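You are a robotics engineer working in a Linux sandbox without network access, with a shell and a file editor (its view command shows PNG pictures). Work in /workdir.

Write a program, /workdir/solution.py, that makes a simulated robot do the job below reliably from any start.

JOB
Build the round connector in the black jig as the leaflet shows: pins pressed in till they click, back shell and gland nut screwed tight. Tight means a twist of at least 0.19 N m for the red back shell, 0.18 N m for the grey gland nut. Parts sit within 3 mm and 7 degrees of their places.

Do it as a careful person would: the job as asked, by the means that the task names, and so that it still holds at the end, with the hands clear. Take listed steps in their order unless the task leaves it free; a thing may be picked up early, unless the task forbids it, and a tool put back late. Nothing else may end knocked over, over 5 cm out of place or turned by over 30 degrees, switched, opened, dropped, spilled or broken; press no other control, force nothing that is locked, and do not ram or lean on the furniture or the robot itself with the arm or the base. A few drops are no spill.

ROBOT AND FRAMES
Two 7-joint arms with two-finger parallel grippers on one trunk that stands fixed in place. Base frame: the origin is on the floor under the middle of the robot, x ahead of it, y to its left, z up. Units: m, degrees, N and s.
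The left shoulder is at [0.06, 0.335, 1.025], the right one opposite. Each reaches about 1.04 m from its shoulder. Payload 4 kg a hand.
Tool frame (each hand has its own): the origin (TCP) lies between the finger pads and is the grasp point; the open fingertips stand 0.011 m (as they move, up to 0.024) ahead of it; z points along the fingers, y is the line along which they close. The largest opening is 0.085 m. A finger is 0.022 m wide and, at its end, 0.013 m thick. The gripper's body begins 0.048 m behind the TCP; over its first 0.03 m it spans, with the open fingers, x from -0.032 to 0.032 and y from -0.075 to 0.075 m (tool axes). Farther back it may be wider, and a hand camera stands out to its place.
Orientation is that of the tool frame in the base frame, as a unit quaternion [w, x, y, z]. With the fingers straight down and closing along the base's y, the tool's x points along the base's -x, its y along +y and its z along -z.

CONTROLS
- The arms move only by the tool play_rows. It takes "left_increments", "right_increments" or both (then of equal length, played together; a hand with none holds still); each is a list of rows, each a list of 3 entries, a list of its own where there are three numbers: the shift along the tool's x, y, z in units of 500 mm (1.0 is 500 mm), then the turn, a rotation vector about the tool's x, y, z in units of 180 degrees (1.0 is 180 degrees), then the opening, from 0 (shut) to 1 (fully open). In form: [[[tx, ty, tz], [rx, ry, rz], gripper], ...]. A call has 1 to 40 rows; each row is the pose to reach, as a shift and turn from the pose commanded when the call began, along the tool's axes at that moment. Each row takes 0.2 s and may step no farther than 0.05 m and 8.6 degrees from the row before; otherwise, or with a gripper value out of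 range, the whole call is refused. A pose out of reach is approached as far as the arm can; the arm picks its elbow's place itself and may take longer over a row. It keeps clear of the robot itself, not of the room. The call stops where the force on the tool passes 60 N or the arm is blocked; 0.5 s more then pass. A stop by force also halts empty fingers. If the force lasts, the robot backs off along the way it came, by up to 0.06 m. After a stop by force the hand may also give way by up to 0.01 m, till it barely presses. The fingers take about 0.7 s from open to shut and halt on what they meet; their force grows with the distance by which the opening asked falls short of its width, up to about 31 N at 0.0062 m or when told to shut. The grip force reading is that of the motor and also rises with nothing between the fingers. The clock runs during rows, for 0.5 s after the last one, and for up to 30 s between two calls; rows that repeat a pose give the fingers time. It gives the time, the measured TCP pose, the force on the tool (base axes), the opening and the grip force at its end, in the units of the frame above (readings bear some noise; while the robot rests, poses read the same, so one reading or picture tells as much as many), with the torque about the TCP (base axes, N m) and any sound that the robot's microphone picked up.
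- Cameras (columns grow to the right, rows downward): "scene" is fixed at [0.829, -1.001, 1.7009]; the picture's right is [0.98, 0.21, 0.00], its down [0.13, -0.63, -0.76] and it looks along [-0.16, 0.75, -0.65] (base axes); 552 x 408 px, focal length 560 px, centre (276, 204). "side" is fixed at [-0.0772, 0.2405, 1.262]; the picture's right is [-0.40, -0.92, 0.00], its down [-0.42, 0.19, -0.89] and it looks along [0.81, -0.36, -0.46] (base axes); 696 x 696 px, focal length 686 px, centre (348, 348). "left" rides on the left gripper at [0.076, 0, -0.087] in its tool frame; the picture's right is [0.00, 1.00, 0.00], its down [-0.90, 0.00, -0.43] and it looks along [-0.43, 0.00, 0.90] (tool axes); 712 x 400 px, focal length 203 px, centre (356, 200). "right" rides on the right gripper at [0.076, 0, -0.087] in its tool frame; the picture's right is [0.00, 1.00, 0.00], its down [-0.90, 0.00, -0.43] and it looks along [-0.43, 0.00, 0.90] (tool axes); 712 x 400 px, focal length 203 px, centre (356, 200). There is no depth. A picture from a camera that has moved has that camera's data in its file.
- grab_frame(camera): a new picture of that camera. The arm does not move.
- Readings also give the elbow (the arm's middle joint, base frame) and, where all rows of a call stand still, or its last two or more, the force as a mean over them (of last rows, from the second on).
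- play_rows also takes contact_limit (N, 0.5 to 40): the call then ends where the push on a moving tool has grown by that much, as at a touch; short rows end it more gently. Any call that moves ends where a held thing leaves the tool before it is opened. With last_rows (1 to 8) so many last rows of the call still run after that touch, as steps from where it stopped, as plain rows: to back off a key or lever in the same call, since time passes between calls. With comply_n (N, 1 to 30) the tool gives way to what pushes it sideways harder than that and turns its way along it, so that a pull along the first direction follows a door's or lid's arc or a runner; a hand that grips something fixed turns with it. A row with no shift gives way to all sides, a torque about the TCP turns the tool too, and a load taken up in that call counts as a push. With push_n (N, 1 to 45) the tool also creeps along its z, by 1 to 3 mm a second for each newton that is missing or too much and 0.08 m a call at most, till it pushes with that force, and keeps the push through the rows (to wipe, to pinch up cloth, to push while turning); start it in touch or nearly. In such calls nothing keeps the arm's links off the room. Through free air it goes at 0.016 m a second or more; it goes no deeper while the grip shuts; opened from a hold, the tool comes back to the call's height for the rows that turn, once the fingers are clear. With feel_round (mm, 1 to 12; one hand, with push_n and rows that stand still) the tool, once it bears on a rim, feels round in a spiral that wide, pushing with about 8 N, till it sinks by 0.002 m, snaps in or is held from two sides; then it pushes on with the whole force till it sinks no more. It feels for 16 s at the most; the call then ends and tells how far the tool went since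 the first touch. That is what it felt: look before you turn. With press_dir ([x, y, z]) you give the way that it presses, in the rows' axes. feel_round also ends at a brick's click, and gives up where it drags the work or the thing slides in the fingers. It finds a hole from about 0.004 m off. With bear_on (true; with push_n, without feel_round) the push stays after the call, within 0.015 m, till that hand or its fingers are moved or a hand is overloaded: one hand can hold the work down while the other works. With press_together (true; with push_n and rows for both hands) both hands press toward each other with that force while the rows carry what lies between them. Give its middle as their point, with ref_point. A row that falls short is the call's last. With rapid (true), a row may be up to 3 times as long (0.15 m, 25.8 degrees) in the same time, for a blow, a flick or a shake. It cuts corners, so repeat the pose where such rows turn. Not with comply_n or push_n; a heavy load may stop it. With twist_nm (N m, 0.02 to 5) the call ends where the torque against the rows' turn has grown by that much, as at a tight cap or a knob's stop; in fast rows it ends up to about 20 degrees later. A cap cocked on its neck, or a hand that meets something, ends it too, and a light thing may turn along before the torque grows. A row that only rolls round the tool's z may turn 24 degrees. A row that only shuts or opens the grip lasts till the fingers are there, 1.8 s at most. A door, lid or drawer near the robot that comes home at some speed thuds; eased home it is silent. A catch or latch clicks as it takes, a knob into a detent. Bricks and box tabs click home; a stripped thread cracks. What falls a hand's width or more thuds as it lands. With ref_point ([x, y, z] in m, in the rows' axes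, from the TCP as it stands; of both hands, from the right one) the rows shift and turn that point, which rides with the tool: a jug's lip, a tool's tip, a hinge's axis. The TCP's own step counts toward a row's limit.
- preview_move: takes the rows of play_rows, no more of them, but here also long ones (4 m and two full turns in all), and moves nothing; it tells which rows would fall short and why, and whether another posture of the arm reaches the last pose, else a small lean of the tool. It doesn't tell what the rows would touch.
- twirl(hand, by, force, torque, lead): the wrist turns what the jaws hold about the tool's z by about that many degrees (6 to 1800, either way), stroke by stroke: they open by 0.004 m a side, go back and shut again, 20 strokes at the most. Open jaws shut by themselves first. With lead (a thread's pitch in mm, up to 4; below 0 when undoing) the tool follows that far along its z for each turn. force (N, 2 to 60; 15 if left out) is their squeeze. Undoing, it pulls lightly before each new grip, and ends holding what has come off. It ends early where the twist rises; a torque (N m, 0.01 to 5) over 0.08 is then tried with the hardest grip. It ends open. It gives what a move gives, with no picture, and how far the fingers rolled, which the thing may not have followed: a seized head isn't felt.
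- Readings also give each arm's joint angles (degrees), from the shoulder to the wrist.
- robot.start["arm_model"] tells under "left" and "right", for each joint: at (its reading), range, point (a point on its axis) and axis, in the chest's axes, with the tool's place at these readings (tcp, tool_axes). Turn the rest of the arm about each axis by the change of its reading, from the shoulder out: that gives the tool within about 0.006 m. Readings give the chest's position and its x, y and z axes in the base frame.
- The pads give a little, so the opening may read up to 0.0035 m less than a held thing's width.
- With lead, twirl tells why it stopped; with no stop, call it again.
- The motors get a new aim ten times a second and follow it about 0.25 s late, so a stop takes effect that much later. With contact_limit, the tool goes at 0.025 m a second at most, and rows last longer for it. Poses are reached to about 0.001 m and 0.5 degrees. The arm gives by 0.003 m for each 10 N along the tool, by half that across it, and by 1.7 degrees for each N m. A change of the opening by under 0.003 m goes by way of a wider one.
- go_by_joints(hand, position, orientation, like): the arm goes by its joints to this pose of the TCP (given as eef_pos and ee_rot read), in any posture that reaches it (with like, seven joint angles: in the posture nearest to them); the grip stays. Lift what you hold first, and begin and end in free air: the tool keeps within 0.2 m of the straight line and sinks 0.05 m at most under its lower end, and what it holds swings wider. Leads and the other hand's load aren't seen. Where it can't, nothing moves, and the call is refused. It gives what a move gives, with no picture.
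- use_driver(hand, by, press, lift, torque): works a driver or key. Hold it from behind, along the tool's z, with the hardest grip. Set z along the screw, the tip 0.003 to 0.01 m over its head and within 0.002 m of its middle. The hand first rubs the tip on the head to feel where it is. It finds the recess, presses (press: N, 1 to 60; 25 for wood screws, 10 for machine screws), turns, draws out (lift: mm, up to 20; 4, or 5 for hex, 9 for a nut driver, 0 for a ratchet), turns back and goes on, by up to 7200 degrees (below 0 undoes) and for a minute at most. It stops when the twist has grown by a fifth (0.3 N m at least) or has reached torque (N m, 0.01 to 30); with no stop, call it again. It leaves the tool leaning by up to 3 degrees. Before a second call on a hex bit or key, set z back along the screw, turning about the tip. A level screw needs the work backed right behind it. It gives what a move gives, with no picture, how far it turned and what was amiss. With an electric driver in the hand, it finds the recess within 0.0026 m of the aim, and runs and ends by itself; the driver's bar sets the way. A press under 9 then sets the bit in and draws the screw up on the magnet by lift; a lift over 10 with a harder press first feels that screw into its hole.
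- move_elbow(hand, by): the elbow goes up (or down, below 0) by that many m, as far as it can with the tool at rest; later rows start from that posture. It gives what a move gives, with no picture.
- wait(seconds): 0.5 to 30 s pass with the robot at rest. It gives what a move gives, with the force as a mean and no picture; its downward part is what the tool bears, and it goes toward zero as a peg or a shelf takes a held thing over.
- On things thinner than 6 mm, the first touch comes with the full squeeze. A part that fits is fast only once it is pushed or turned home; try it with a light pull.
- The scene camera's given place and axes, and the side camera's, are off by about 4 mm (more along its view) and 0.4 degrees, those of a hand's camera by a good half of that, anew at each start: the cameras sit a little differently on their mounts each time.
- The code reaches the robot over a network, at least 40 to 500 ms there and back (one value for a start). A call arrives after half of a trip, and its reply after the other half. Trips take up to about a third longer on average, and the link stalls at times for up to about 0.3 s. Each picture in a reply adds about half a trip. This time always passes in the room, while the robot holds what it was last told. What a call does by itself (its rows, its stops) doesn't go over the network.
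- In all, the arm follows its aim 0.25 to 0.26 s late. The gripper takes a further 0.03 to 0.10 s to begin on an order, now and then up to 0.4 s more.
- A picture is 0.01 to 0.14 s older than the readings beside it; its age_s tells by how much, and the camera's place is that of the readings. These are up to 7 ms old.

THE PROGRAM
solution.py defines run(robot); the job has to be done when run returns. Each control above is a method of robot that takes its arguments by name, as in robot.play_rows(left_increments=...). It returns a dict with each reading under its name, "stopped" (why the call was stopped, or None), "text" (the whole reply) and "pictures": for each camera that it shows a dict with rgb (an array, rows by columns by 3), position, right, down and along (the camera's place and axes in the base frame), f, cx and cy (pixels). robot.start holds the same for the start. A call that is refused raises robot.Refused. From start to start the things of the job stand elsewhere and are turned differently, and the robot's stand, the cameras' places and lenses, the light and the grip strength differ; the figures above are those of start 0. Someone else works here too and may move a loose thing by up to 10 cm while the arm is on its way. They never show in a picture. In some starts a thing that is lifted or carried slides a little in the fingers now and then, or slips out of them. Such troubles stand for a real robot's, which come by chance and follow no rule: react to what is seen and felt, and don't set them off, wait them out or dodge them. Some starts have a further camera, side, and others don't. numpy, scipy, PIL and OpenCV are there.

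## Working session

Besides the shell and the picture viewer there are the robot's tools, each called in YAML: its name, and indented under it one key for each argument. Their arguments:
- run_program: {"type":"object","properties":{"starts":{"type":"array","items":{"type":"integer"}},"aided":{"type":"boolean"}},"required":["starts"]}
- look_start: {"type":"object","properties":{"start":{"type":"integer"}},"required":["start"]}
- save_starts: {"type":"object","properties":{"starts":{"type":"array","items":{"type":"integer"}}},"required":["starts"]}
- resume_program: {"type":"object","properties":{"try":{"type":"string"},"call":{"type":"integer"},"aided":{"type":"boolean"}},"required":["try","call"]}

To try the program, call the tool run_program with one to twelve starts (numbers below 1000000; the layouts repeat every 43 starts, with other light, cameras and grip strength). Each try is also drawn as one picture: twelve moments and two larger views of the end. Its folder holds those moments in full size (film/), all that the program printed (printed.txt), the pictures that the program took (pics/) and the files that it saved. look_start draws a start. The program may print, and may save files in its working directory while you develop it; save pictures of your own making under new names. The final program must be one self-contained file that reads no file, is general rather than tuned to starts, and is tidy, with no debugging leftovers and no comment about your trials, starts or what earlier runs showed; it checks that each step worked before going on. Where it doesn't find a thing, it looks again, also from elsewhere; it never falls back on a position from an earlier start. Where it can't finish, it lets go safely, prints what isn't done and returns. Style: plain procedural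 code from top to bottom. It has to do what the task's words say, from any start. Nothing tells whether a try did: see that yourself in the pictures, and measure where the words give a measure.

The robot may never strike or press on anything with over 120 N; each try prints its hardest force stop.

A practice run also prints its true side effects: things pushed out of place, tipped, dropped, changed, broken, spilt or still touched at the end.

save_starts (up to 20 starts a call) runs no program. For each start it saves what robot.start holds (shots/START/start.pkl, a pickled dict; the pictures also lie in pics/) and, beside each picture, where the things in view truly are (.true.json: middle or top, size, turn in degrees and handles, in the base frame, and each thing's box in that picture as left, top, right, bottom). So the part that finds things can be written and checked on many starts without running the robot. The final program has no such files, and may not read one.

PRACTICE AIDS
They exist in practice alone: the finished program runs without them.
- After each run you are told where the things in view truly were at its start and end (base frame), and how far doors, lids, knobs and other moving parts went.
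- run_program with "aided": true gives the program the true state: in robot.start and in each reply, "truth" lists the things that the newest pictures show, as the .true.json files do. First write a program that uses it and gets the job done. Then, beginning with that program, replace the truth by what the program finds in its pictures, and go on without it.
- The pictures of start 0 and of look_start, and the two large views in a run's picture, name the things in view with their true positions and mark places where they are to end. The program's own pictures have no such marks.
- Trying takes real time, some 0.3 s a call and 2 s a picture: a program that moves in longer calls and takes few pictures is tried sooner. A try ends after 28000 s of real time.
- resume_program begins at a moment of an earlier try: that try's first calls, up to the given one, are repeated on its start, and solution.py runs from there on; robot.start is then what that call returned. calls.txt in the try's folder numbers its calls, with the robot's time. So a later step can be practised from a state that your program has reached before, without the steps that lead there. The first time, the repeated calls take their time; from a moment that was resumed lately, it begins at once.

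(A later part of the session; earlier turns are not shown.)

```bash
cd /workdir && cat src/f_find.py src/g_hand.py
```

```text
# ---------------------------------------------------------------- keeping track of the things

LOOSE = ("back", "insert", "spacer", "ring", "shell", "nut", "seal")
RACKED = {"earth": 0.0, "brass 1": -0.068, "brass 2": -0.034, "brass 3": 0.034, "brass 4": 0.068}  # along the rack
IN_RACK = {"earth": 0.004, "brass": 0.007}  # height of a racked pin's foot


def covers(name, place):
    """The things near enough to hide a part of this one at that place."""
    return [("slab" if other == "rack" else kind_of(other), pose) for other, pose in S["things"].items()
            if other != name and (kind_of(other) in BODIES and apart(pose, place) < 0.1 or other == "rack" and in_rack(place))]


def in_rack(place):
    return (np.abs(carry(np.linalg.inv(S["things"]["rack"]), place[:3, 3])[:2]) < (0.085, 0.016)).all()


def seek(name, views, near=None, radius=0.5, yaws=(0.0,), cell=0.0025):
    """The free spot on the bench that looks most like this thing, and its score."""
    centre = (S["outline"][0] if near is None else near)[:2, 3]
    plan = floor_plan(centre, [radius + 0.09] * 2, cell)
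    X = plan["points"] + (S["bench"] + 0.005) * UP
    allowed = (inside_bench(X) > 0) & (np.linalg.norm(X[..., :2] - centre, axis=-1) < radius)
    allowed &= gaps(X, (name, "rack") if name in RACKED else (name,) + tuple(RACKED)) > 0.008
    return best_spot(plan, views, kind_of(name), allowed, yaws)


def find_rack(views):
    """The rack with its pins, by the green one in its middle."""
    for name in ("rack",) + tuple(RACKED):
        S["things"].pop(name, None)
    earth = seek("earth", views)[0]
    rack = seek("rack", views, earth, 0.004, range(0, 180, 2))[0]
    S["things"]["rack"] = rack = frame(earth[:3, 3], rack[:3, :3])
    for name, x in RACKED.items():
        S["things"][name] = rack @ frame((x, 0, IN_RACK[kind_of(name)]))


def survey(views):
    """Find everything on the bench, roughly."""
    S["outline"] = bench_outline(views)
    jig = S["things"].get("jig")
    S["things"] = {}
    S["things"]["leaflet"] = seek("leaflet", views, yaws=range(-180, 1, 3), cell=0.005)[0]
    S["things"]["jig"] = seek("jig", views)[0] if jig is None else jig
    find_rack(views)
    for name in LOOSE:
        S["things"][name] = seek(name, views)[0]


def look_from(hand, target, roll, height, low=-0.15):
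    """A hand camera's view of a point: the TCP that high above it, the point that low in the picture."""
    T = tool_pose((0, 0, 0), bearing(target - shoulder(hand)) + 168 * SIDE[hand] + roll)
    eye = (T @ CAMERA)[:3]
    ray = eye[:, 2] + low * eye[:, 1]
    poses = [within_reach(hand, shifted(T, target - eye[:, 3] + ray * (height + extra + eye[2, 3]) / ray[2]))
             for extra in (0, 0.02, 0.04, 0.07, 0.11, 0.16, 0.22)]
    poses += [within_reach(hand, shifted(poses[-1], -back * along(bearing(target - shoulder(hand))))) for back in (0.05, 0.1, 0.2, 0.3)]
    S["opening"][hand] = FULL_OPENING
    travel(hand, max(poses, key=lambda T: min(room_at(hand, T), 0.025)), within=0.05)
    return snap(hand)


def feel_height(hand):
    """The bench's height, by a light touch of the shut fingertips on the jig's rim."""
    jig = S["things"]["jig"]
    rims = [tool_pose(carry(jig, 0.04 * along(side) + (0.03 + fingertip(0)) * UP), heading(tool(hand)))
            for side in range(0, 360, 90)]
    T = min(rims, key=lambda T: trouble_at(hand, T, 0.015, 0, ("jig",)))
    S["opening"][hand] = 0.0
    travel(hand, shifted(T, 0.015 * UP))
    if not lower(hand, shifted(T, -0.012 * UP), 3):
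        raise Trouble("the jig is not where the pictures put it")
    stay(hand, 3, push_n=3)
    height = tool(hand)[2, 3] - fingertip(0) - 0.03
    rise(hand, 0.02)
    return height


def calibrate(hand):
    """Look at the jig from several sides. This fixes the camera's seat, and the first time the jig's pose too."""
    use(hand)
    first = not S["calibrated"]
    spread = (0.01, 0.01, 0.02, 0.01, 0.01, 10) if first else (1e-5, 1e-5, 1e-5, 0.01, 0.01, 0.01)
    views, reaches = [], (8, 6, 4, 3, 2, 1.5, 1.5)
    sense = 1 if wrist_roll(hand, tool(hand)) > 0 else -1
    for roll, height, low in ((120, 0.11, -0.15), (100, 0.05, 0), (10, 0.05, 0.1), (0, 0.05, -0.5), (-100, 0.05, 0))[not first:]:
        jig = S["things"]["jig"]
        views.append(look_from(hand, jig[:3, 3] + 0.03 * UP, sense * roll, height + 0.08 * len(S["built"][:1]), low))
        if first and len(views) == 1:
            jig = seek("jig", views, jig, 0.04)[0]
            jig = max((measure("jig", shifted(jig, dz * UP), views, any_yaw=True, spread=spread)
                       for dz in (-0.01, 0, 0.01)), key=lambda entry: entry[1])[0]
        jig, quality = fit("jig", jig, views, spread, covers=covers("jig", jig), mount=len(views) > first, reaches=reaches)
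        S["things"]["jig"], S["bench"] = jig, jig[2, 3]
    if first and quality > 0.6:
        S["bench"] = feel_height(hand)
        S["things"]["jig"], quality = fit("jig", shifted(jig, (S["bench"] - jig[2, 3]) * UP), views, STANDING,
                                          mount=True, reaches=reaches)
    if quality > 0.6:
        S["calibrated"].append(hand)
    else:
        S["mount"][hand] = np.zeros(6)
    return views


def look_round(hand, point, stances=((120, 0.06, 0.3), (0, 0.06, 0.3), (0, 0.06, -0.4), (-120, 0.06, 0.3))):
    """Views of a point from as many of these stances as the arm can take; unless told, close ones from all round."""
    sense, views = 1 if wrist_roll(hand, tool(hand)) > 0 else -1, []
    for roll, height, low in stances:
        try:
            views.append(look_from(hand, point, sense * roll, height, low))
        except Trouble as trouble:
            print("No view from that side:", trouble)
    return views or [snap(hand)]


def follow_rack(pin):
    """Shift the rack with its pins to the earth pin, or turn it to the first brass pin, just measured in it."""
    rack = S["things"]["rack"]
    d = (S["things"][pin] - rack)[:3, 3] * (1, 1, 0)
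    if pin == "earth":
        S["things"]["rack"] = shifted(rack, d)
    elif pin == "brass 1" and abs(np.linalg.norm(d) + RACKED[pin]) < 0.003:
        S["things"]["rack"] = upright(rack[:3, 3], bearing(-d))
    for name in set(RACKED) - set(S["built"]) - {pin}:
        S["things"][name] = S["things"]["rack"] @ np.linalg.inv(rack) @ S["things"][name]


def look_for(name, view):
    """Measure a part in this view, at its last place or near it. Tells whether it was found."""
    kind, last = kind_of(name), S["things"][name]
    for radius in (0.015, 0.13):
        spot, score = seek(name, [view], last, radius, cell=0.0015)
        S["things"][name] = spot = frame(np.r_[spot[:2, 3], last[2, 3]], last[:3, :3])
        pose, quality = measure(kind, spot, [view], any_yaw=True, covers=covers(name, spot))
        if quality > 0.5 and score > 0.25 and top_up(name, pose, [view]):
            S["things"][name] = pose
            return True
    S["things"][name] = last
    return False


def notice_moves(view):
    """Follow loose parts that this view shows to have left their places."""
    for name in LOOSE:
        if name in S["built"] or name not in S["things"]:
            continue
        last = S["things"][name]
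        uv = project(view, carry(last, EDGES[name][:, :3] * 0.85))
        if sample(view["clear"], uv).min() > 0.99 and sample(colour_maps(view)["bench"], uv).mean() > 0.7:
            spot, score = seek(name, [view], last, 0.12)
            if score > 0.5:
                S["things"][name] = frame(spot[:3, 3], last[:3, :3])

# ---------------------------------------------------------------- picking up

# The width where the fingers grip, and the height of the fingertips above the foot.
GRIPS = {"shell": (.050, .028), "insert": (.045, .016), "earth": (.011, .054), "brass": (.010, .051),
         "spacer": (.045, .0025), "back": (.059, .025), "seal": (.022, .014), "ring": (.030, .0025), "nut": (.041, .006)}
# What a part goes on, and how far its foot ends above that thing's foot.
SEATS = {"shell": ("jig", .004), "insert": ("shell", .026), "earth": ("insert", -.020), "brass": ("insert", -.017),
         "spacer": ("insert", .026), "back": ("shell", .026), "seal": ("back", .064), "ring": ("seal", .012),
         "nut": ("ring", -.010)}
# How far above its seat a part can first touch, and where a thread begins.
ENTRY = {"shell": .022, "insert": .012, "earth": .046, "brass": .043, "spacer": .020, "back": .046,
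         "seal": .012, "ring": .010, "nut": .022}
THREAD = {"back": .0063, "nut": .0045}
PRESSED = ("insert", "earth", "brass", "seal", "ring")
PIN_HOLES = {"earth": 0, "brass 1": 1, "brass 2": 2, "brass 3": 3, "brass 4": 4}
PITCH = {"back": 2.0, "nut": 1.5}  # mm
TWIST = 0.32  # N m, well over the least that counts as tight
SPARE = 0.014  # of the opening over a part's width


def seat_of(name):
    """Where a part is to end, by the measured poses of what is built."""
    base, height = SEATS[kind_of(name)]
    below = S["things"][base] if base == "jig" or base in S["built"] else seat_of(base)
    return upright(below[:3, 3], heading(below)) @ frame(HOLES[PIN_HOLES.get(name, 0)] * (name in PIN_HOLES) + height * UP)


def outward(pin):
    """The direction from the connector's middle to this pin's hole."""
    return heading(seat_of(pin)) + bearing(HOLES[PIN_HOLES[pin]])


def grasp_pose(kind, part, yaw, lean):
    """The tool's pose for a standing part; a leaning finger takes it with its lowest corner."""
    width, low = GRIPS[kind]
    T = tool_pose((0, 0, 0), yaw, lean)
    corner = carry(part, low * UP) + along(yaw) * 0.011 * (1 - lean / 55)
    return shifted(T, corner - carry(T, np.array([-0.011, 0, fingertip(width)])))


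def trouble_at(hand, T, rise, width, skip):
    """How awkward it is to come down to T from that high above it; more so where that was tried before."""
    cost = max(strain(hand, T), strain(hand, shifted(T, rise * UP)))
    for share in (0.85, 0.7, 0.55, 0.4, 0.2) if abs(leaning(T)) > 20 else ():
        cost += 0.3 * ramp(abs(wrist_roll(hand, T)), 70, 130)
        if cost < np.inf and strain(hand, within_reach(hand, tool_pose(T[:3, 3], heading(T), share * leaning(T)))) > 1.5:
            cost = np.inf
    if cost < np.inf:
        gap = min(room(hand_balls(hand, shifted(T, k * rise * UP), width), skip) for k in (0, 1))
        cost += 2 * ramp(gap, 0.022, 0.004) ** 2 + 2000 * max(0, 0.004 - gap)
        cost += 2 * sum(apart(T, tried) < 0.015 and T[:3, 0] @ tried[:3, 0] > 0.96 for tried in S["tried"])
    return cost


def roll_between(hand, A, B):
    return abs(wrist_roll(hand, A) - wrist_roll(hand, B)) / 360


def best_place(hand, name, held, start):
    """The cost and the tool's pose of the best way to seat a part that is held like this."""
    kind = kind_of(name)
    seat, back = seat_of(name), np.linalg.inv(held)
    skip = set(S["built"]) | {name, "jig"}
    options = [(np.inf, None)]
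    for yaw in range(0, 360, PERIOD.get(kind, 15)):
        T = seat @ upright((0, 0, 0), yaw) @ back
        cost = trouble_at(hand, T, ENTRY[kind] + 0.005, GRIPS[kind][0] + SPARE, skip)
        if name in RACKED:
            cost += abs(wrap(heading(T) - outward(name), 180)) / 180
        options.append((cost + roll_between(hand, start, T), T))
    return min(options, key=lambda option: option[0])


def lowest_corner(T, width):
    return carry(T, box_corners((-0.011, 0.011), [0], [fingertip(width)]))[:, 2].min()


def headroom(name, T):
    """How far the tool has to rise from T for its fingers to clear this part."""
    return heights(kind_of(name), S["things"][name])[1] - lowest_corner(T, GRIPS[kind_of(name)][0])


def ready_height(name):
    """How far above its grasp the hand takes the last look at a standing part."""
    kind = kind_of(name)
    return 0.055 if name in RACKED else height_of(kind) - GRIPS[kind][1] + 0.025


def on_bench(name, pose):
    """Whether a part at this pose reaches down to the bench."""
    return heights(kind_of(name), pose)[0] < S["bench"] + 0.0045 and apart(pose, S["things"]["jig"]) > 0.02


def touching(name):
    """This part and the things that it lies on or in."""
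    pose = S["things"][name]
    if on_bench(name, pose) or name in RACKED and pose[2, 3] < S["bench"] + 0.01:
        return [name]
    balls = part_balls(name, pose)
    return [name] + [thing for thing in S["built"] + ["jig", "rack"] if room(balls, set(S["things"]) - {thing}) < 0.002]


def grasps(hand, name, part, leans):
    """The ways to take a standing part, cheapest first."""
    kind, skip = kind_of(name), touching(name)
    options = []
    for lean in leans:
        for yaw in range(0, 360, 15 if lean < 25 else 5):
            T = grasp_pose(kind, part, yaw, lean)
            cost = trouble_at(hand, T, ready_height(name), GRIPS[kind][0] + SPARE, skip)
            if cost < np.inf and not (kind == "insert" and abs(wrap(yaw - heading(part), 180)) < 45):
                options.append((cost + lean / 25 + roll_between(hand, tool(hand), T), T))
    return sorted(options, key=lambda option: option[0])


def direct_grasp(name, part):
    """The cost and the pose of the best grasp from which the building hand can seat this part."""
    hand, kind = S["builder"], kind_of(name)
    best = (np.inf, None)
    for cost, T in grasps(hand, name, part, (0, 8, 16) if name in RACKED else (0,)):
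        if cost < best[0]:
            cost += best_place(hand, name, np.linalg.inv(T) @ part, T)[0]
            best = min(best, (cost, T), key=lambda option: option[0])
    return best


def choose_grasp(name, at_work=None):
    """Hand and pose for taking a part, and whether it has to be brought nearer first. A hand at work keeps it if it can."""
    part = S["things"][name]
    cost, T = direct_grasp(name, part)
    options = [(cost, S["builder"], T, False)]
    if (cost > 3.0 or at_work == other(S["builder"])) and name in LOOSE:
        for hand in HANDS:
            options += [(3.0 + cost + (hand != S["builder"]), hand, T, True)
                        for cost, T in grasps(hand, name, part, range(0, 61, 10))[:1]]
    cost, hand, T, fetch = min(options, key=lambda option: option[0] - 3 * (option[1] == at_work))
    if cost == np.inf:
        raise Trouble("the %s is out of reach" % name)
    return hand, T, fetch


def lower(hand, T, limit):
    """Go to T slowly, and stop at a touch. Tells whether something was touched."""
    return bool(glide(hand, [T], stride=0.005, contact_limit=limit))


def rise(hand, height, stride=0.02):
    glide(hand, [shifted(tool(hand), height * UP)], stride=stride, rest=1)


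def gripping():
    held = S["held"]
    return bool(held) and S["now"][held["hand"] + "_width"] > held["width"] - 0.004


def check_grip():
    if not gripping():
        raise Trouble("the %s slipped out of the fingers" % S["held"]["name"])


def reach_for(hand, name, T, opening):
    """Lower the fingers, that far open, to a part that has just been measured."""
    S["opening"][hand] = min(opening, FULL_OPENING)
    above = shifted(T, (headroom(name, T) + 0.006) * UP)
    glide(hand, [shifted(above, max(0, tool(hand)[2, 3] - above[2, 3]) * UP), above], stride=0.025, rest=1)
    settle(hand, above, 0.001)
    if lower(hand, T, 5) and tool(hand)[2, 3] - T[2, 3] > 0.002:
        raise Trouble("the fingers met something beside the %s" % name)
    settle(hand, T, 0.0005)


def grip(hand, name, width):
    """Shut the fingers on a part and lift it."""
    part = S["things"][name]
    found = set_opening(hand, 0)
    if not 0.8 * width - 0.002 < found < 1.1 * width + 0.002:
        raise Trouble("the fingers missed the %s" % name)
    back = np.linalg.inv(tool(hand))
    pads = carry(back @ part, UP * carry(np.linalg.inv(part) @ tool(hand), (fingertip(width) - 0.005) * UP)[2])
    pivot = frame(pads * (1, 0, 1), back[:3, :3] @ part[:3, :3] @ turn("z", heading(np.linalg.inv(part) @ tool(hand))))
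    S["held"] = {"name": name, "hand": hand, "width": found, "pivot": pivot, "home": part,
                 "pose": shifted(back @ part, (0, -pads[1], 0)), "spread": GRIPPED if tilt_of(part) < 0.5 else LOOSELY}
    rise(hand, 0.055 if name in RACKED and tilt_of(part) < 20 else 0.02)


GRIPPED = (0.0007, 0.0003, 0.0005, 0.3, 0.7, 1.0)
LOOSELY = (0.0012, 0.0004, 0.0012, 1.0, 3.0, 2.0)
SLID = (0.0008, 0.0004, 0.006, 0.6, 2.5, 2.0)


def in_hand(view):
    """The held part's pose by this view. It may have slid down between the fingers and tipped a little."""
    held = S["held"]
    kind = kind_of(held["name"])
    guess, pivot = view["tool"] @ held["pose"], view["tool"] @ held["pivot"]
    spin = np.r_[np.ones(5), 1.0 if kind in PERIOD else 0.001]
    pose, quality = fit(kind, guess, [view], held["spread"] * spin, pivot, reaches=(2.5, 2, 1.5))
    tipped = [pivot @ frame(R=turn("y", tip)) @ np.linalg.inv(pivot) @ guess for tip in (-4, -2, 0, 2, 4)]
    for start in scan(kind, tipped, np.outer(np.arange(-0.012, 0.0061, 0.0005), pivot[:3, 2]), [view])[:2]:
        slid, better = fit(kind, guess, [view], SLID * spin, pivot, start=start, reaches=(2.5, 2, 1.5))
        if better > quality + 0.1 and abs(offset(guess, slid)[0][2]) > 0.0015:
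            pose, quality = slid, better
    return pose, quality


def look_at_held():
    held = S["held"]
    check_grip()
    view = snap(held["hand"])
    pose, quality = in_hand(view)
    held["pose"] = np.linalg.inv(view["tool"]) @ pose
    return quality


def let_go(hand, clear):
    """Open the fingers and draw them up by that much."""
    held, S["held"] = S["held"], None
    S["things"][held["name"]] = tool(hand) @ held["pose"]
    set_opening(hand, held["width"] + SPARE)
    rise(hand, clear)


def resting(kind, R):
    """The pose of a part that is turned like this and rests on a level top, its middle over the origin."""
    pose = frame(-R @ UP * height_of(kind) / 2, R)
    return shifted(pose, -heights(kind, pose)[0] * UP)


def free_spots(hand, name, rest):
    """The tool's poses for laying the held part on the bench like rest, in easy reach: good ones, unlike each other."""
    kind, back, width = kind_of(name), rest @ np.linalg.inv(S["held"]["pose"]), S["held"]["width"]
    X = floor_plan(S["outline"][0][:2, 3], (0.5, 0.5), 0.025)["points"].reshape(-1, 3) + S["bench"] * UP
    gap = np.minimum(gaps(X + 0.005 * UP, (name,)), inside_bench(X) - 0.04) - max(width, height_of(kind)) / 2
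    arm = X + (WRIST + 0.05) * UP - shoulder(S["builder"])
    lying = np.sin(np.radians(tilt_of(rest)))
    costs = (4 * ramp(gap, 0.07 + 0.05 * lying, 0.0) ** 2 + 40 * np.maximum(0, np.abs(np.linalg.norm(arm, axis=1) - 0.53) - 0.13)
             + np.linalg.norm(X - S["things"]["jig"][:3, 3], axis=1) + np.linalg.norm(X - tool(hand)[:3, 3], axis=1))
    options, least = [], 12.0
    for k in np.argsort(costs):
        if gap[k] > 0.006 and costs[k] < least + 1.5:
            for place in (upright(X[k], yaw) for yaw in range(0, 360, 20)):
                T = place @ back
                cost = (costs[k] + trouble_at(hand, T, 0.04, width + SPARE, (name,)) + roll_between(hand, tool(hand), T)
                        + 1.5 * ((place @ rest)[:3, 2] @ along(bearing(arm[k]))) ** 2)
                options, least = options + [(cost, T)], min(least, cost)
    chosen = []
    for cost, T in sorted(options, key=lambda option: option[0]):
        if cost < least + 5 and len(chosen) < 12 and not any(close_to(T, known, 0.08, 30) for known in chosen):
            chosen.append(T)
    return chosen


def lay(hand, T, height):
    """Carry the held part to that height above this pose of the tool, and let it down until it bears."""
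    name, place = S["held"]["name"], T @ S["held"]["pose"]
    travel(hand, shifted(T, height * UP))
    check_grip()
    lower(hand, shifted(T, -0.012 * UP), 3)
    let_go(hand, height_of(kind_of(name)) + 0.01)
    S["things"][name] = place


def set_down(hand, name, rest):
    """Lay the held part on a free spot of the bench."""
    for T in free_spots(hand, name, rest):
        height = 0.012 + max(0, S["bench"] - lowest_corner(T, S["held"]["width"]))
        if reachable(hand, shifted(T, height * UP)):
            S["tried"].append(T)
            return lay(hand, T, height)
    raise Trouble("there is no free spot for the %s" % name)
```

```bash
cd /workdir && cat src/h_mend.py
```

```text
# ---------------------------------------------------------------- mending a fall

# Where the fingers can take a fallen part: its width there, and the height above its foot.
WAISTS = {"shell": [(.060, .024)], "insert": [(.045, .018)], "spacer": [(.045, .007)], "back": [(.059, .032)],
          "seal": [(.022, .014)], "ring": [(.030, .007)], "nut": [(.041, .011)],
          "earth": [(.011, .057), (.0075, .030), (.0075, .009)], "brass": [(.010, .054), (.006, .028), (.006, .009)]}
TWO_WAY = ("spacer", "seal", "ring")  # alike at both ends
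COLOURS = {"shell": ["grey"], "insert": ["orange"], "earth": ["green", "yellow"], "brass": ["yellow"], "spacer": ["paper"],
           "back": ["red"], "seal": ["black"], "ring": ["yellow"], "nut": ["grey"]}
SURE = 0.5  # a fit that ends a search
DULL = {"grey", "paper", "black"}  # colours that any thing may show


def hull_points(name, pose):
    """Points that enclose a thing, with a little to spare."""
    points = [box_corners((-a, a), (-b, b), (0, h)) for a, b, h in np.reshape(BLOCKS.get(name, []), (-1, 3)) + 0.003]
    points += [[(r + 0.004) * along(a) + z * UP for a in range(0, 360, 30) for z in (bottom, top + 0.002)]
               for r, bottom, top in BODIES.get(kind_of(name), ())]
    if name == "leaflet":
        points += [box_corners((-0.22, 0.22), [y], [z]) for y, z in ((-0.105, 0), (0.06, 0.275), (0.16, 0))]
    return carry(pose, np.vstack(points))


def own_colour(name, view):
    return np.max([colour_maps(view)[colour] for colour in COLOURS[kind_of(name)]], axis=0)


def lookalikes(name):
    """Hulls of the other things that have this part's colour, the dot on the jig among them."""
    colours = set(COLOURS[kind_of(name)])
    hulls = [hull_points(thing, pose) for thing, pose in S["things"].items()
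             if thing != name and (thing == "leaflet" or colours & set(COLOURS.get(kind_of(thing), ())))]
    return hulls + [carry(S["things"]["jig"], box_corners((-0.042, -0.028), (-0.042, -0.028), [0.031]))] * ("yellow" in colours)


def outside(view, hulls):
    """The pixels that show neither the hand nor any of these hulls."""
    free = view["clear"].copy()
    for points in hulls:
        cv2.fillConvexPoly(free, cv2.convexHull(np.clip(project(view, points), -5000, 5000).astype(np.int32)), 0.0)
    return free


def colour_share(name, pose, views):
    """The share of a part's edges that have its colour on one side, where no lookalike is."""
    shown, count = 0.0, 0.0
    for view in views:
        rows = outline("fallen " + kind_of(name), pose, view, covers(name, pose))
        if len(rows):
            uv, n = normals(view, pose, rows)
            free = sample(outside(view, lookalikes(name)), uv)
            shown += free @ sample(own_colour(name, view), uv + np.multiply.outer((-2, 2), n)).max(0)
            count += max(free.sum(), 0.5 * len(rows))
    return shown / max(count, 1)


def evidence(name, views, X):
    """How well the views agree that this part's colour is at these points, where nothing else accounts for it."""
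    dull = COLOURS[kind_of(name)][0] in DULL
    hulls = [hull_points(thing, pose) for thing, pose in S["things"].items() if thing != name] if dull else lookalikes(name)
    total, weights = -1.0, 0.01
    for view in views:
        uv, eye = project(view, X), camera_pose(view)[:3, 3]
        behind = eye + (X - eye) * (eye[2] - S["bench"]) / np.maximum(eye[2] - X[..., 2:], 1e-3)
        weight = sample(outside(view, hulls), uv) * ((inside_bench(behind) > 0.005) | (not dull))
        total, weights = total + weight * (3 * sample(own_colour(name, view), uv) - 2), weights + weight
    return np.maximum(total / weights, 0).astype(np.float32)


def sightings(name, views, near, radius):
    """The places round near where the views show something that may be this part's middle, likeliest first."""
    kind, cell = kind_of(name), 0.0025
    size = max(height_of(kind), 2 * BODIES[kind][0][0])
    plan = floor_plan(near, (radius, radius), cell)["points"]
    X = np.array([plan + (S["bench"] + z) * UP for z in np.arange(0.003, 0.16, 0.004)])
    found = evidence(name, views, X.reshape(-1, *plan.shape[1:])).reshape(X.shape[:-1]) * (inside_bench(plan) > 0)
    spread = size / 3 / np.array([0.004, cell, cell])
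    score, places = gaussian_filter(found, spread, mode="constant"), []
    for _ in range(3):
        if score.max() < 0.0004:
            break
        place = peak = X[np.unravel_index(score.argmax(), score.shape)]
        for _ in range(3):
            weight = found * (np.linalg.norm(X - place, axis=-1) < 0.7 * size)
            place = np.tensordot(weight, X, 3) / (weight.sum() + 1e-9)
        if all(np.linalg.norm(place - known) > size / 2 for known in places):
            places.append(place)
        score[:, np.linalg.norm(plan[..., :2] - peak[:2], axis=-1) < size] = 0
    return places


def measure_fallen(name, views, middle):
    """The pose of a part that lies anyhow about this point, on the bench or on something, and how well it fits."""
    kind, model = kind_of(name), "fallen " + kind_of(name)
    centre, hiding = frame(height_of(kind) / 2 * UP), covers(name, frame(middle))

    def refine(pose):
        spread = (0.01, 0.01, 0.01, 15, 15, 10 if kind in PERIOD else 0.01)
        return fit(model, pose, views, spread, pose @ centre, hiding, reaches=(6, 4, 3, 2, 1.5, 1.5))

    def merit(entry):
        pose, quality = entry
        as_laid = tilt_of(S["things"][name]) > 12 and pose[:3, 2] @ S["things"][name][:3, 2] > 0.8
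        return quality + 0.1 * as_laid + (0.2 * ring_share(pose, views) if name == "insert" else 0)

    def best_of(poses, shifts, blur):
        starts = []
        for pose in scan(model, poses, shifts, views, hiding, blur):
            if len(starts) < 4 and not any(close_to(pose, start, 1, 25) for start in starts):
                starts.append(pose)
        return list(map(refine, starts))

    fits = [(frame(middle), 0.0)]
    for tilts, step, level, span, rises in (((0, 75, 90, 105, 180), 6, 0, 0.027, [0]),
                                            (range(0, 181, 15), 15, middle[2] - 0.012, 0.009, (0, 0.004, 0.008, 0.012))):
        poses = [resting(kind, turn("z", yaw) @ turn("y", tilt)) for tilt in tilts for yaw in range(0, 360, step)
                 if tilt % 180 or yaw < PERIOD.get(kind, 1)]
        poses = [shifted(pose, (*middle[:2], max(S["bench"], level - (pose @ centre)[2, 3]))) for pose in poses]
        steps = np.arange(-span, span + 1e-6, 0.003)
        fits += best_of(poses, box_corners(steps, steps, rises), 2.0)
    for _ in range(3):
        rough, quality = max(fits, key=lambda entry: entry[1])
        shifts = box_corners((-0.002, 0, 0.002), (-0.002, 0, 0.002), np.arange(-0.008, 0.0081, 0.002)) @ rough[:3, :3].T
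        for flip in (0, 180):
            fits += best_of([rough @ centre @ frame(R=turn("XYZ", (x, y + flip, spin))) @ np.linalg.inv(centre)
                             for x, y in ((0, 0), (13, 0), (-13, 0), (0, 13), (0, -13))
                             for spin in range(0, PERIOD.get(kind, 1), 9)], shifts, 1.5)
        if max(entry[1] for entry in fits) < quality + 0.03:
            break
    return max(fits, key=merit)


def settled(name, pose, views):
    """A measured pose, made exact where the part rests on the bench on an end or on its side."""
    kind = kind_of(name)
    if kind in TWO_WAY and tilt_of(pose) > 90:
        pose = pose @ frame(height_of(kind) * UP, turn("y", 180))
    if not on_bench(name, pose):
        return pose
    tilt = min((0, 88 if name in RACKED else 90, 180), key=lambda tilt: abs(tilt - tilt_of(pose)))
    swing = tilt - tilt_of(pose) if abs(tilt - tilt_of(pose)) < (4 if tilt == 90 else 8) else 0
    R = Rotation.from_rotvec(swing * along(bearing(pose[:3, 2]) + 90), degrees=True).as_matrix() @ pose[:3, :3]
    middle = np.r_[carry(pose, height_of(kind) / 2 * UP)[:2], S["bench"]]
    return fit("fallen " + kind, shifted(resting(kind, R), middle), views, STANDING, frame(middle), covers(name, pose))[0]


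def stands(name):
    """Whether a part is known to stand upright on the bench or in the rack."""
    pose = S["things"][name]
    return tilt_of(pose) < 0.5 and pose[2, 3] < S["bench"] + (0.008 if name in RACKED else 0.001)


def in_seat(name):
    """Whether a part is known to sit in its seat, if not yet pressed or screwed home."""
    kind, pose, seat = kind_of(name), S["things"][name], seat_of(name)
    top = height_of(kind) * UP
    miss = carry(pose, top) - carry(seat, top)
    proud = ENTRY[kind] - 0.004 if kind in PRESSED else THREAD.get(kind, 0) + 0.002
    return (np.hypot(*miss[:2]) < 0.005 and tilt_of(pose) < 15 and -0.004 < miss[2] < proud
            and abs(wrap(heading(pose) - heading(seat), PERIOD.get(kind, 1))) < 8)


def touch_top(hand, name, height):
    """Let the shut fingertips down on a part's seat from that height; on a pin their edge, which so misses its neighbours.

    Returns the tool's pose for a part that is home.
    """
    top = carry(seat_of(name), (height_of(kind_of(name)) + fingertip(0)) * UP)
    if name in RACKED:
        poses = [tool_pose(top + 0.0075 * along(outward(name)), outward(name) + yaw) for yaw in (-15, 0, 15, 165, 180, 195)]
    else:
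        poses = [tool_pose(top, heading(tool(hand)) + yaw) for yaw in range(0, 360, 30)]
    T = min(poses, key=lambda T: trouble_at(hand, T, height, 0, S["built"] + [name, "jig"]) + roll_between(hand, T, tool(hand)))
    S["opening"][hand] = 0.0
    travel(hand, shifted(T, height * UP), rest=1)
    settle(hand, shifted(T, height * UP), 0.0008)
    lower(hand, shifted(T, -0.005 * UP), 3)
    return T


def feel_for(pin):
    """Whether a pin has fallen into its hole."""
    hand = S["builder"]
    use(hand)
    proud = -touch_top(hand, pin, 0.055)[2, 3] + tool(hand)[2, 3]
    rise(hand, 0.06 - proud)
    if -0.003 < proud < 0.008:
        S["things"][pin] = seat_of(pin)
    return -0.003 < proud < 0.008


def viewer(point):
    """The hand that is to look at this point, made ready."""
    spans = {hand: np.linalg.norm((point - shoulder(hand))[:2]) for hand in HANDS}
    hand = S["builder"] if spans[S["builder"]] < max(0.74, min(spans.values()) + 0.08) else other(S["builder"])
    use(hand)
    if hand not in S["calibrated"]:
        calibrate(hand)
    return hand


def can_rest(name, pose):
    """Whether a part can rest like this: about its seat, on the bench or on a thing, and not inside one."""
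    kind, seat = kind_of(name), seat_of(name)
    low = heights(kind, pose)[0]
    if apart(pose, seat) < 0.01 and -0.004 < low - seat[2, 3] < ENTRY[kind] + 0.005:
        return True
    return (low > S["bench"] - 0.008 and gaps(carry(pose, WAISTS[kind][0][1] * UP), [name]) > -0.002
            and (on_bench(name, pose) or room(part_balls(name, pose), [name]) < 0.003))


def examine(name, point):
    """Look closely for a part round this point. Returns how well it fits, and its pose."""
    views = look_round(viewer(point), point)
    pose, quality = measure_fallen(name, views, (sightings(name, views, point, 0.04) + [point])[0])
    if quality < 0.33 or colour_share(name, pose, views) < 0.45 or not can_rest(name, pose):
        return 0.0, None
    return quality, settled(name, pose, views)


def search(name):
    """Find a part again, however it lies: at its last place, in its seat, round about, then all over the bench."""
    last, lift, best = S["things"][name], height_of(kind_of(name)) / 2 * UP, (0.0, None)
    if name in RACKED and in_rack(last):
        S["things"][name] = upright(np.r_[last[:2, 3], S["bench"] + IN_RACK[kind_of(name)]], 0)
    if stands(name) and look_for(name, look_from(viewer(last[:3, 3]), carry(S["things"][name], lift), 0, 0.11)):
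        return
    if apart(last, seat_of(name)) < 0.04:
        if name in RACKED and feel_for(name):
            return
        best = examine(name, carry(seat_of(name), lift))
    elif tilt_of(last) > 12:
        best = examine(name, carry(last, lift))
    bench, half = S["outline"]
    corners = carry(bench, box_corners((-half[0] / 2, half[0] / 2), (-half[1] / 2, half[1] / 2), [0]))
    for near in [np.r_[last[:2, 3], S["bench"]], *corners]:
        if best[0] < SURE:
            views = look_round(viewer(near), near, [(roll, 0.22, 0.0) for roll in (120, 40, -40, -120)])
            for point in sightings(name, views, near, 0.28):
                if best[0] < SURE and (not best[0] or np.linalg.norm(point - carry(best[1], lift)) > 0.03):
                    best = max(best, examine(name, point), key=lambda entry: entry[0])
        if best[0]:
            S["things"][name] = best[1]
            return
    raise Trouble("the %s is nowhere to be seen" % name)


def finger_pose(name, waist, width, yaw, lean, edge=0.0):
    """The tool's pose with the pads, that far off their middle, at this height of a fallen part, but no lower than it lies."""
    part, T = S["things"][name], tool_pose((0, 0, 0), yaw, lean)
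    T = shifted(T, carry(part, waist * UP) - carry(T, np.array([edge, 0, fingertip(width) - 0.007])))
    return shifted(T, max(0, heights(kind_of(name), part)[0] + 0.001 - lowest_corner(T, width)) * UP)


def ranked(name, holds):
    """These holds on a fallen part, each with each hand that can come down to it, cheapest first."""
    skip, options = touching(name), []
    for hold in holds:
        for hand in HANDS:
            cost = max(trouble_at(hand, T, 0.04, hold["opening"], skip) for T in hold["poses"]) + (hand != S["builder"])
            options.append(dict(hold, hand=hand, cost=hold["cost"] + cost))
    return sorted((option for option in options if option["cost"] < 25), key=lambda option: option["cost"])


def side_holds(name, tilts):
    """Holds across a fallen part from which a swing of the hand gives it one of these tilts."""
    kind, part = kind_of(name), S["things"][name]
    if 12 < tilt_of(part) < 168:
        yaws = bearing(part[:3, 2]) + np.array([0, 180])
    else:
        yaws = heading(part) + np.arange(0, 360, 90 if kind == "shell" else 15)
    holds = []
    for yaw in yaws:
        now = np.degrees(np.arctan2(part[:3, 2] @ along(yaw), part[2, 2]))
        for swing in {wrap(side * tilt - now) for tilt in tilts for side in (1, -1)}:
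            rest = resting(kind, turn("y", swing) @ turn("z", -yaw) @ part[:3, :3])
            for lean in (lean for lean in range(-40, 81, 10) if -42 < lean + swing < 85):
                effort = (lean / 50) ** 2 * (3 if name in RACKED else 1) + ((lean + swing) / 60) ** 2
                for k, (width, waist) in enumerate(WAISTS[kind][:1 if 0 in tilts else None]):
                    T = finger_pose(name, waist, width, yaw, lean, -np.clip(lean / 2000, -0.009, 0.009) * (k > 0))
                    holds.append({"cost": effort + k / 2, "poses": [T], "width": width, "opening": width + SPARE, "rest": rest})
    return holds


def shoves(name):
    """Ways for the shut fingertips to get behind a hemmed-in part and push it out into the open."""
    part = S["things"][name]
    balls, steps, holds = part_balls(name, part), np.arange(0, 0.14, 0.01), []
    middle = np.r_[balls[:, :2].mean(0), heights(kind_of(name), part)[0] + 0.002]
    for course in range(0, 360, 8):
        path = np.outer(steps, np.r_[along(course), 0])
        free = np.minimum(room(balls + path[:, None], [name]), inside_bench(middle + path[:, :3]) - 0.03)
        gain = (np.minimum(free, 0.035) - free[0] - 0.1 * steps) * (np.minimum.accumulate(free) > min(free[0], 0) - 0.002)
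        behind = ((balls[:, :3] - middle) @ along(course) - balls[:, 3]).min() - 0.018
        for yaw, lean, aside in box_corners((90, -90), (-12, 0, 12), np.arange(-0.012, 0.013, 0.006)) if gain.max() > 0.01 else ():
            T = tool_pose((0, 0, 0), course + yaw, lean)
            tip = carry(T, fingertip(0) * UP) * (1, 1, 0) + lowest_corner(T, 0) * UP
            T = shifted(T, middle + behind * along(course) + aside * along(course + 90) - tip)
            holds.append({"cost": 5 - 120 * gain.max() + (aside / 0.008) ** 2 + abs(lean) / 24, "opening": 0.0,
                          "poses": [shifted(T, share * path[gain.argmax(), :3]) for share in (0, 0.3, 0.6, 1)]})
    return holds


def go_over(name, hold, *further):
    """Bring the hand over a hold if the arm can go down to it and on through the further poses. Tells whether it could."""
    hand, T = hold["hand"], hold["poses"][0]
    use(hand)
    S["opening"][hand] = min(hold["opening"], FULL_OPENING)
    above = shifted(T, (headroom(name, T) + 0.015) * UP)
    if not reachable(hand, above, *hold["poses"], *further):
        return False
    S["tried"].append(T)
    travel(hand, above)
    return True


def pick_fallen(name, hold, *further):
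    """Take a part by this hold. Tells whether the arm could go there."""
    if not go_over(name, hold, *further):
        return False
    reach_for(hold["hand"], name, hold["poses"][0], hold["opening"])
    grip(hold["hand"], name, hold["width"])
    return True


def pick_fallen_pin(name):
    """Take a lying pin so that the building hand can seat it. Tells whether there was a way."""
    options = []
    for hold in ranked(name, side_holds(name, [0])):
        if hold["hand"] == S["builder"]:
            T = hold["poses"][0]
            cost, seated = best_place(S["builder"], name, np.linalg.inv(T) @ S["things"][name], T)
            options.append((hold["cost"] + cost, hold, seated))
    return any(pick_fallen(name, hold, shifted(hold["poses"][0], 0.08 * UP), shifted(seated, 0.06 * UP), seated)
               for cost, hold, seated in sorted(options, key=lambda option: option[0]) if cost < 8)


def push_free(name):
    """Push a hemmed-in part out into the open. Tells whether there was a way."""
    for hold in ranked(name, shoves(name))[:8]:
        if go_over(name, hold):
            hand, first, last = hold["hand"], hold["poses"][0], hold["poses"][-1]
            reach_for(hand, name, first, 0.0)
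            glide(hand, [last], stride=0.005, contact_limit=5)
            S["things"][name] = shifted(S["things"][name], (tool(hand) - first)[:3, 3] * (1, 1, 0))
            rise(hand, headroom(name, first) + 0.03)
            return True
    return False


def relay(name, holds):
    """Take a fallen part by the first of these holds that the arm can reach and lay it down anew. Tells whether it could."""
    for hold in holds:
        if pick_fallen(name, hold):
            set_down(hold["hand"], name, hold["rest"])
            if name in TWO_WAY and tilt_of(S["things"][name]) > 170:
                S["things"][name] = S["things"][name] @ frame(height_of(name) * UP, turn("y", 180))
            return True
    return False


def turn_over(name):
    """Stand a fallen part up on the bench, or else bring it where that is easier."""
    standing = [] if name in RACKED else ranked(name, side_holds(name, [0, 180] if name in TWO_WAY else [0]))
    lying = ranked(name, side_holds(name, [88 if name in RACKED else 90]))
    easy = [hold for hold in standing[:8] + lying[:8] if hold["cost"] < 6]
    if not (relay(name, easy) or push_free(name) or relay(name, lying[:12])):
        raise Trouble("the %s lies where the fingers cannot take it" % name)
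    search(name)


def make_safe():
    """After a mishap: put back what is still held, open the fingers and draw them up."""
    hand, held = S["busy"], S["held"]
    if gripping():
        try:
            lay(hand, held["home"] @ np.linalg.inv(held["pose"]), 0.055 if held["name"] in RACKED else 0.015)
        except Trouble:
            if gripping():
                lower(hand, shifted(tool(hand), -0.2 * UP), 3)
    if S["held"]:
        let_go(hand, 0.01)
    elif S["opening"][hand] == 0:
        set_opening(hand, S["now"][hand + "_width"] + SPARE)
    rise(hand, 0.05)
```

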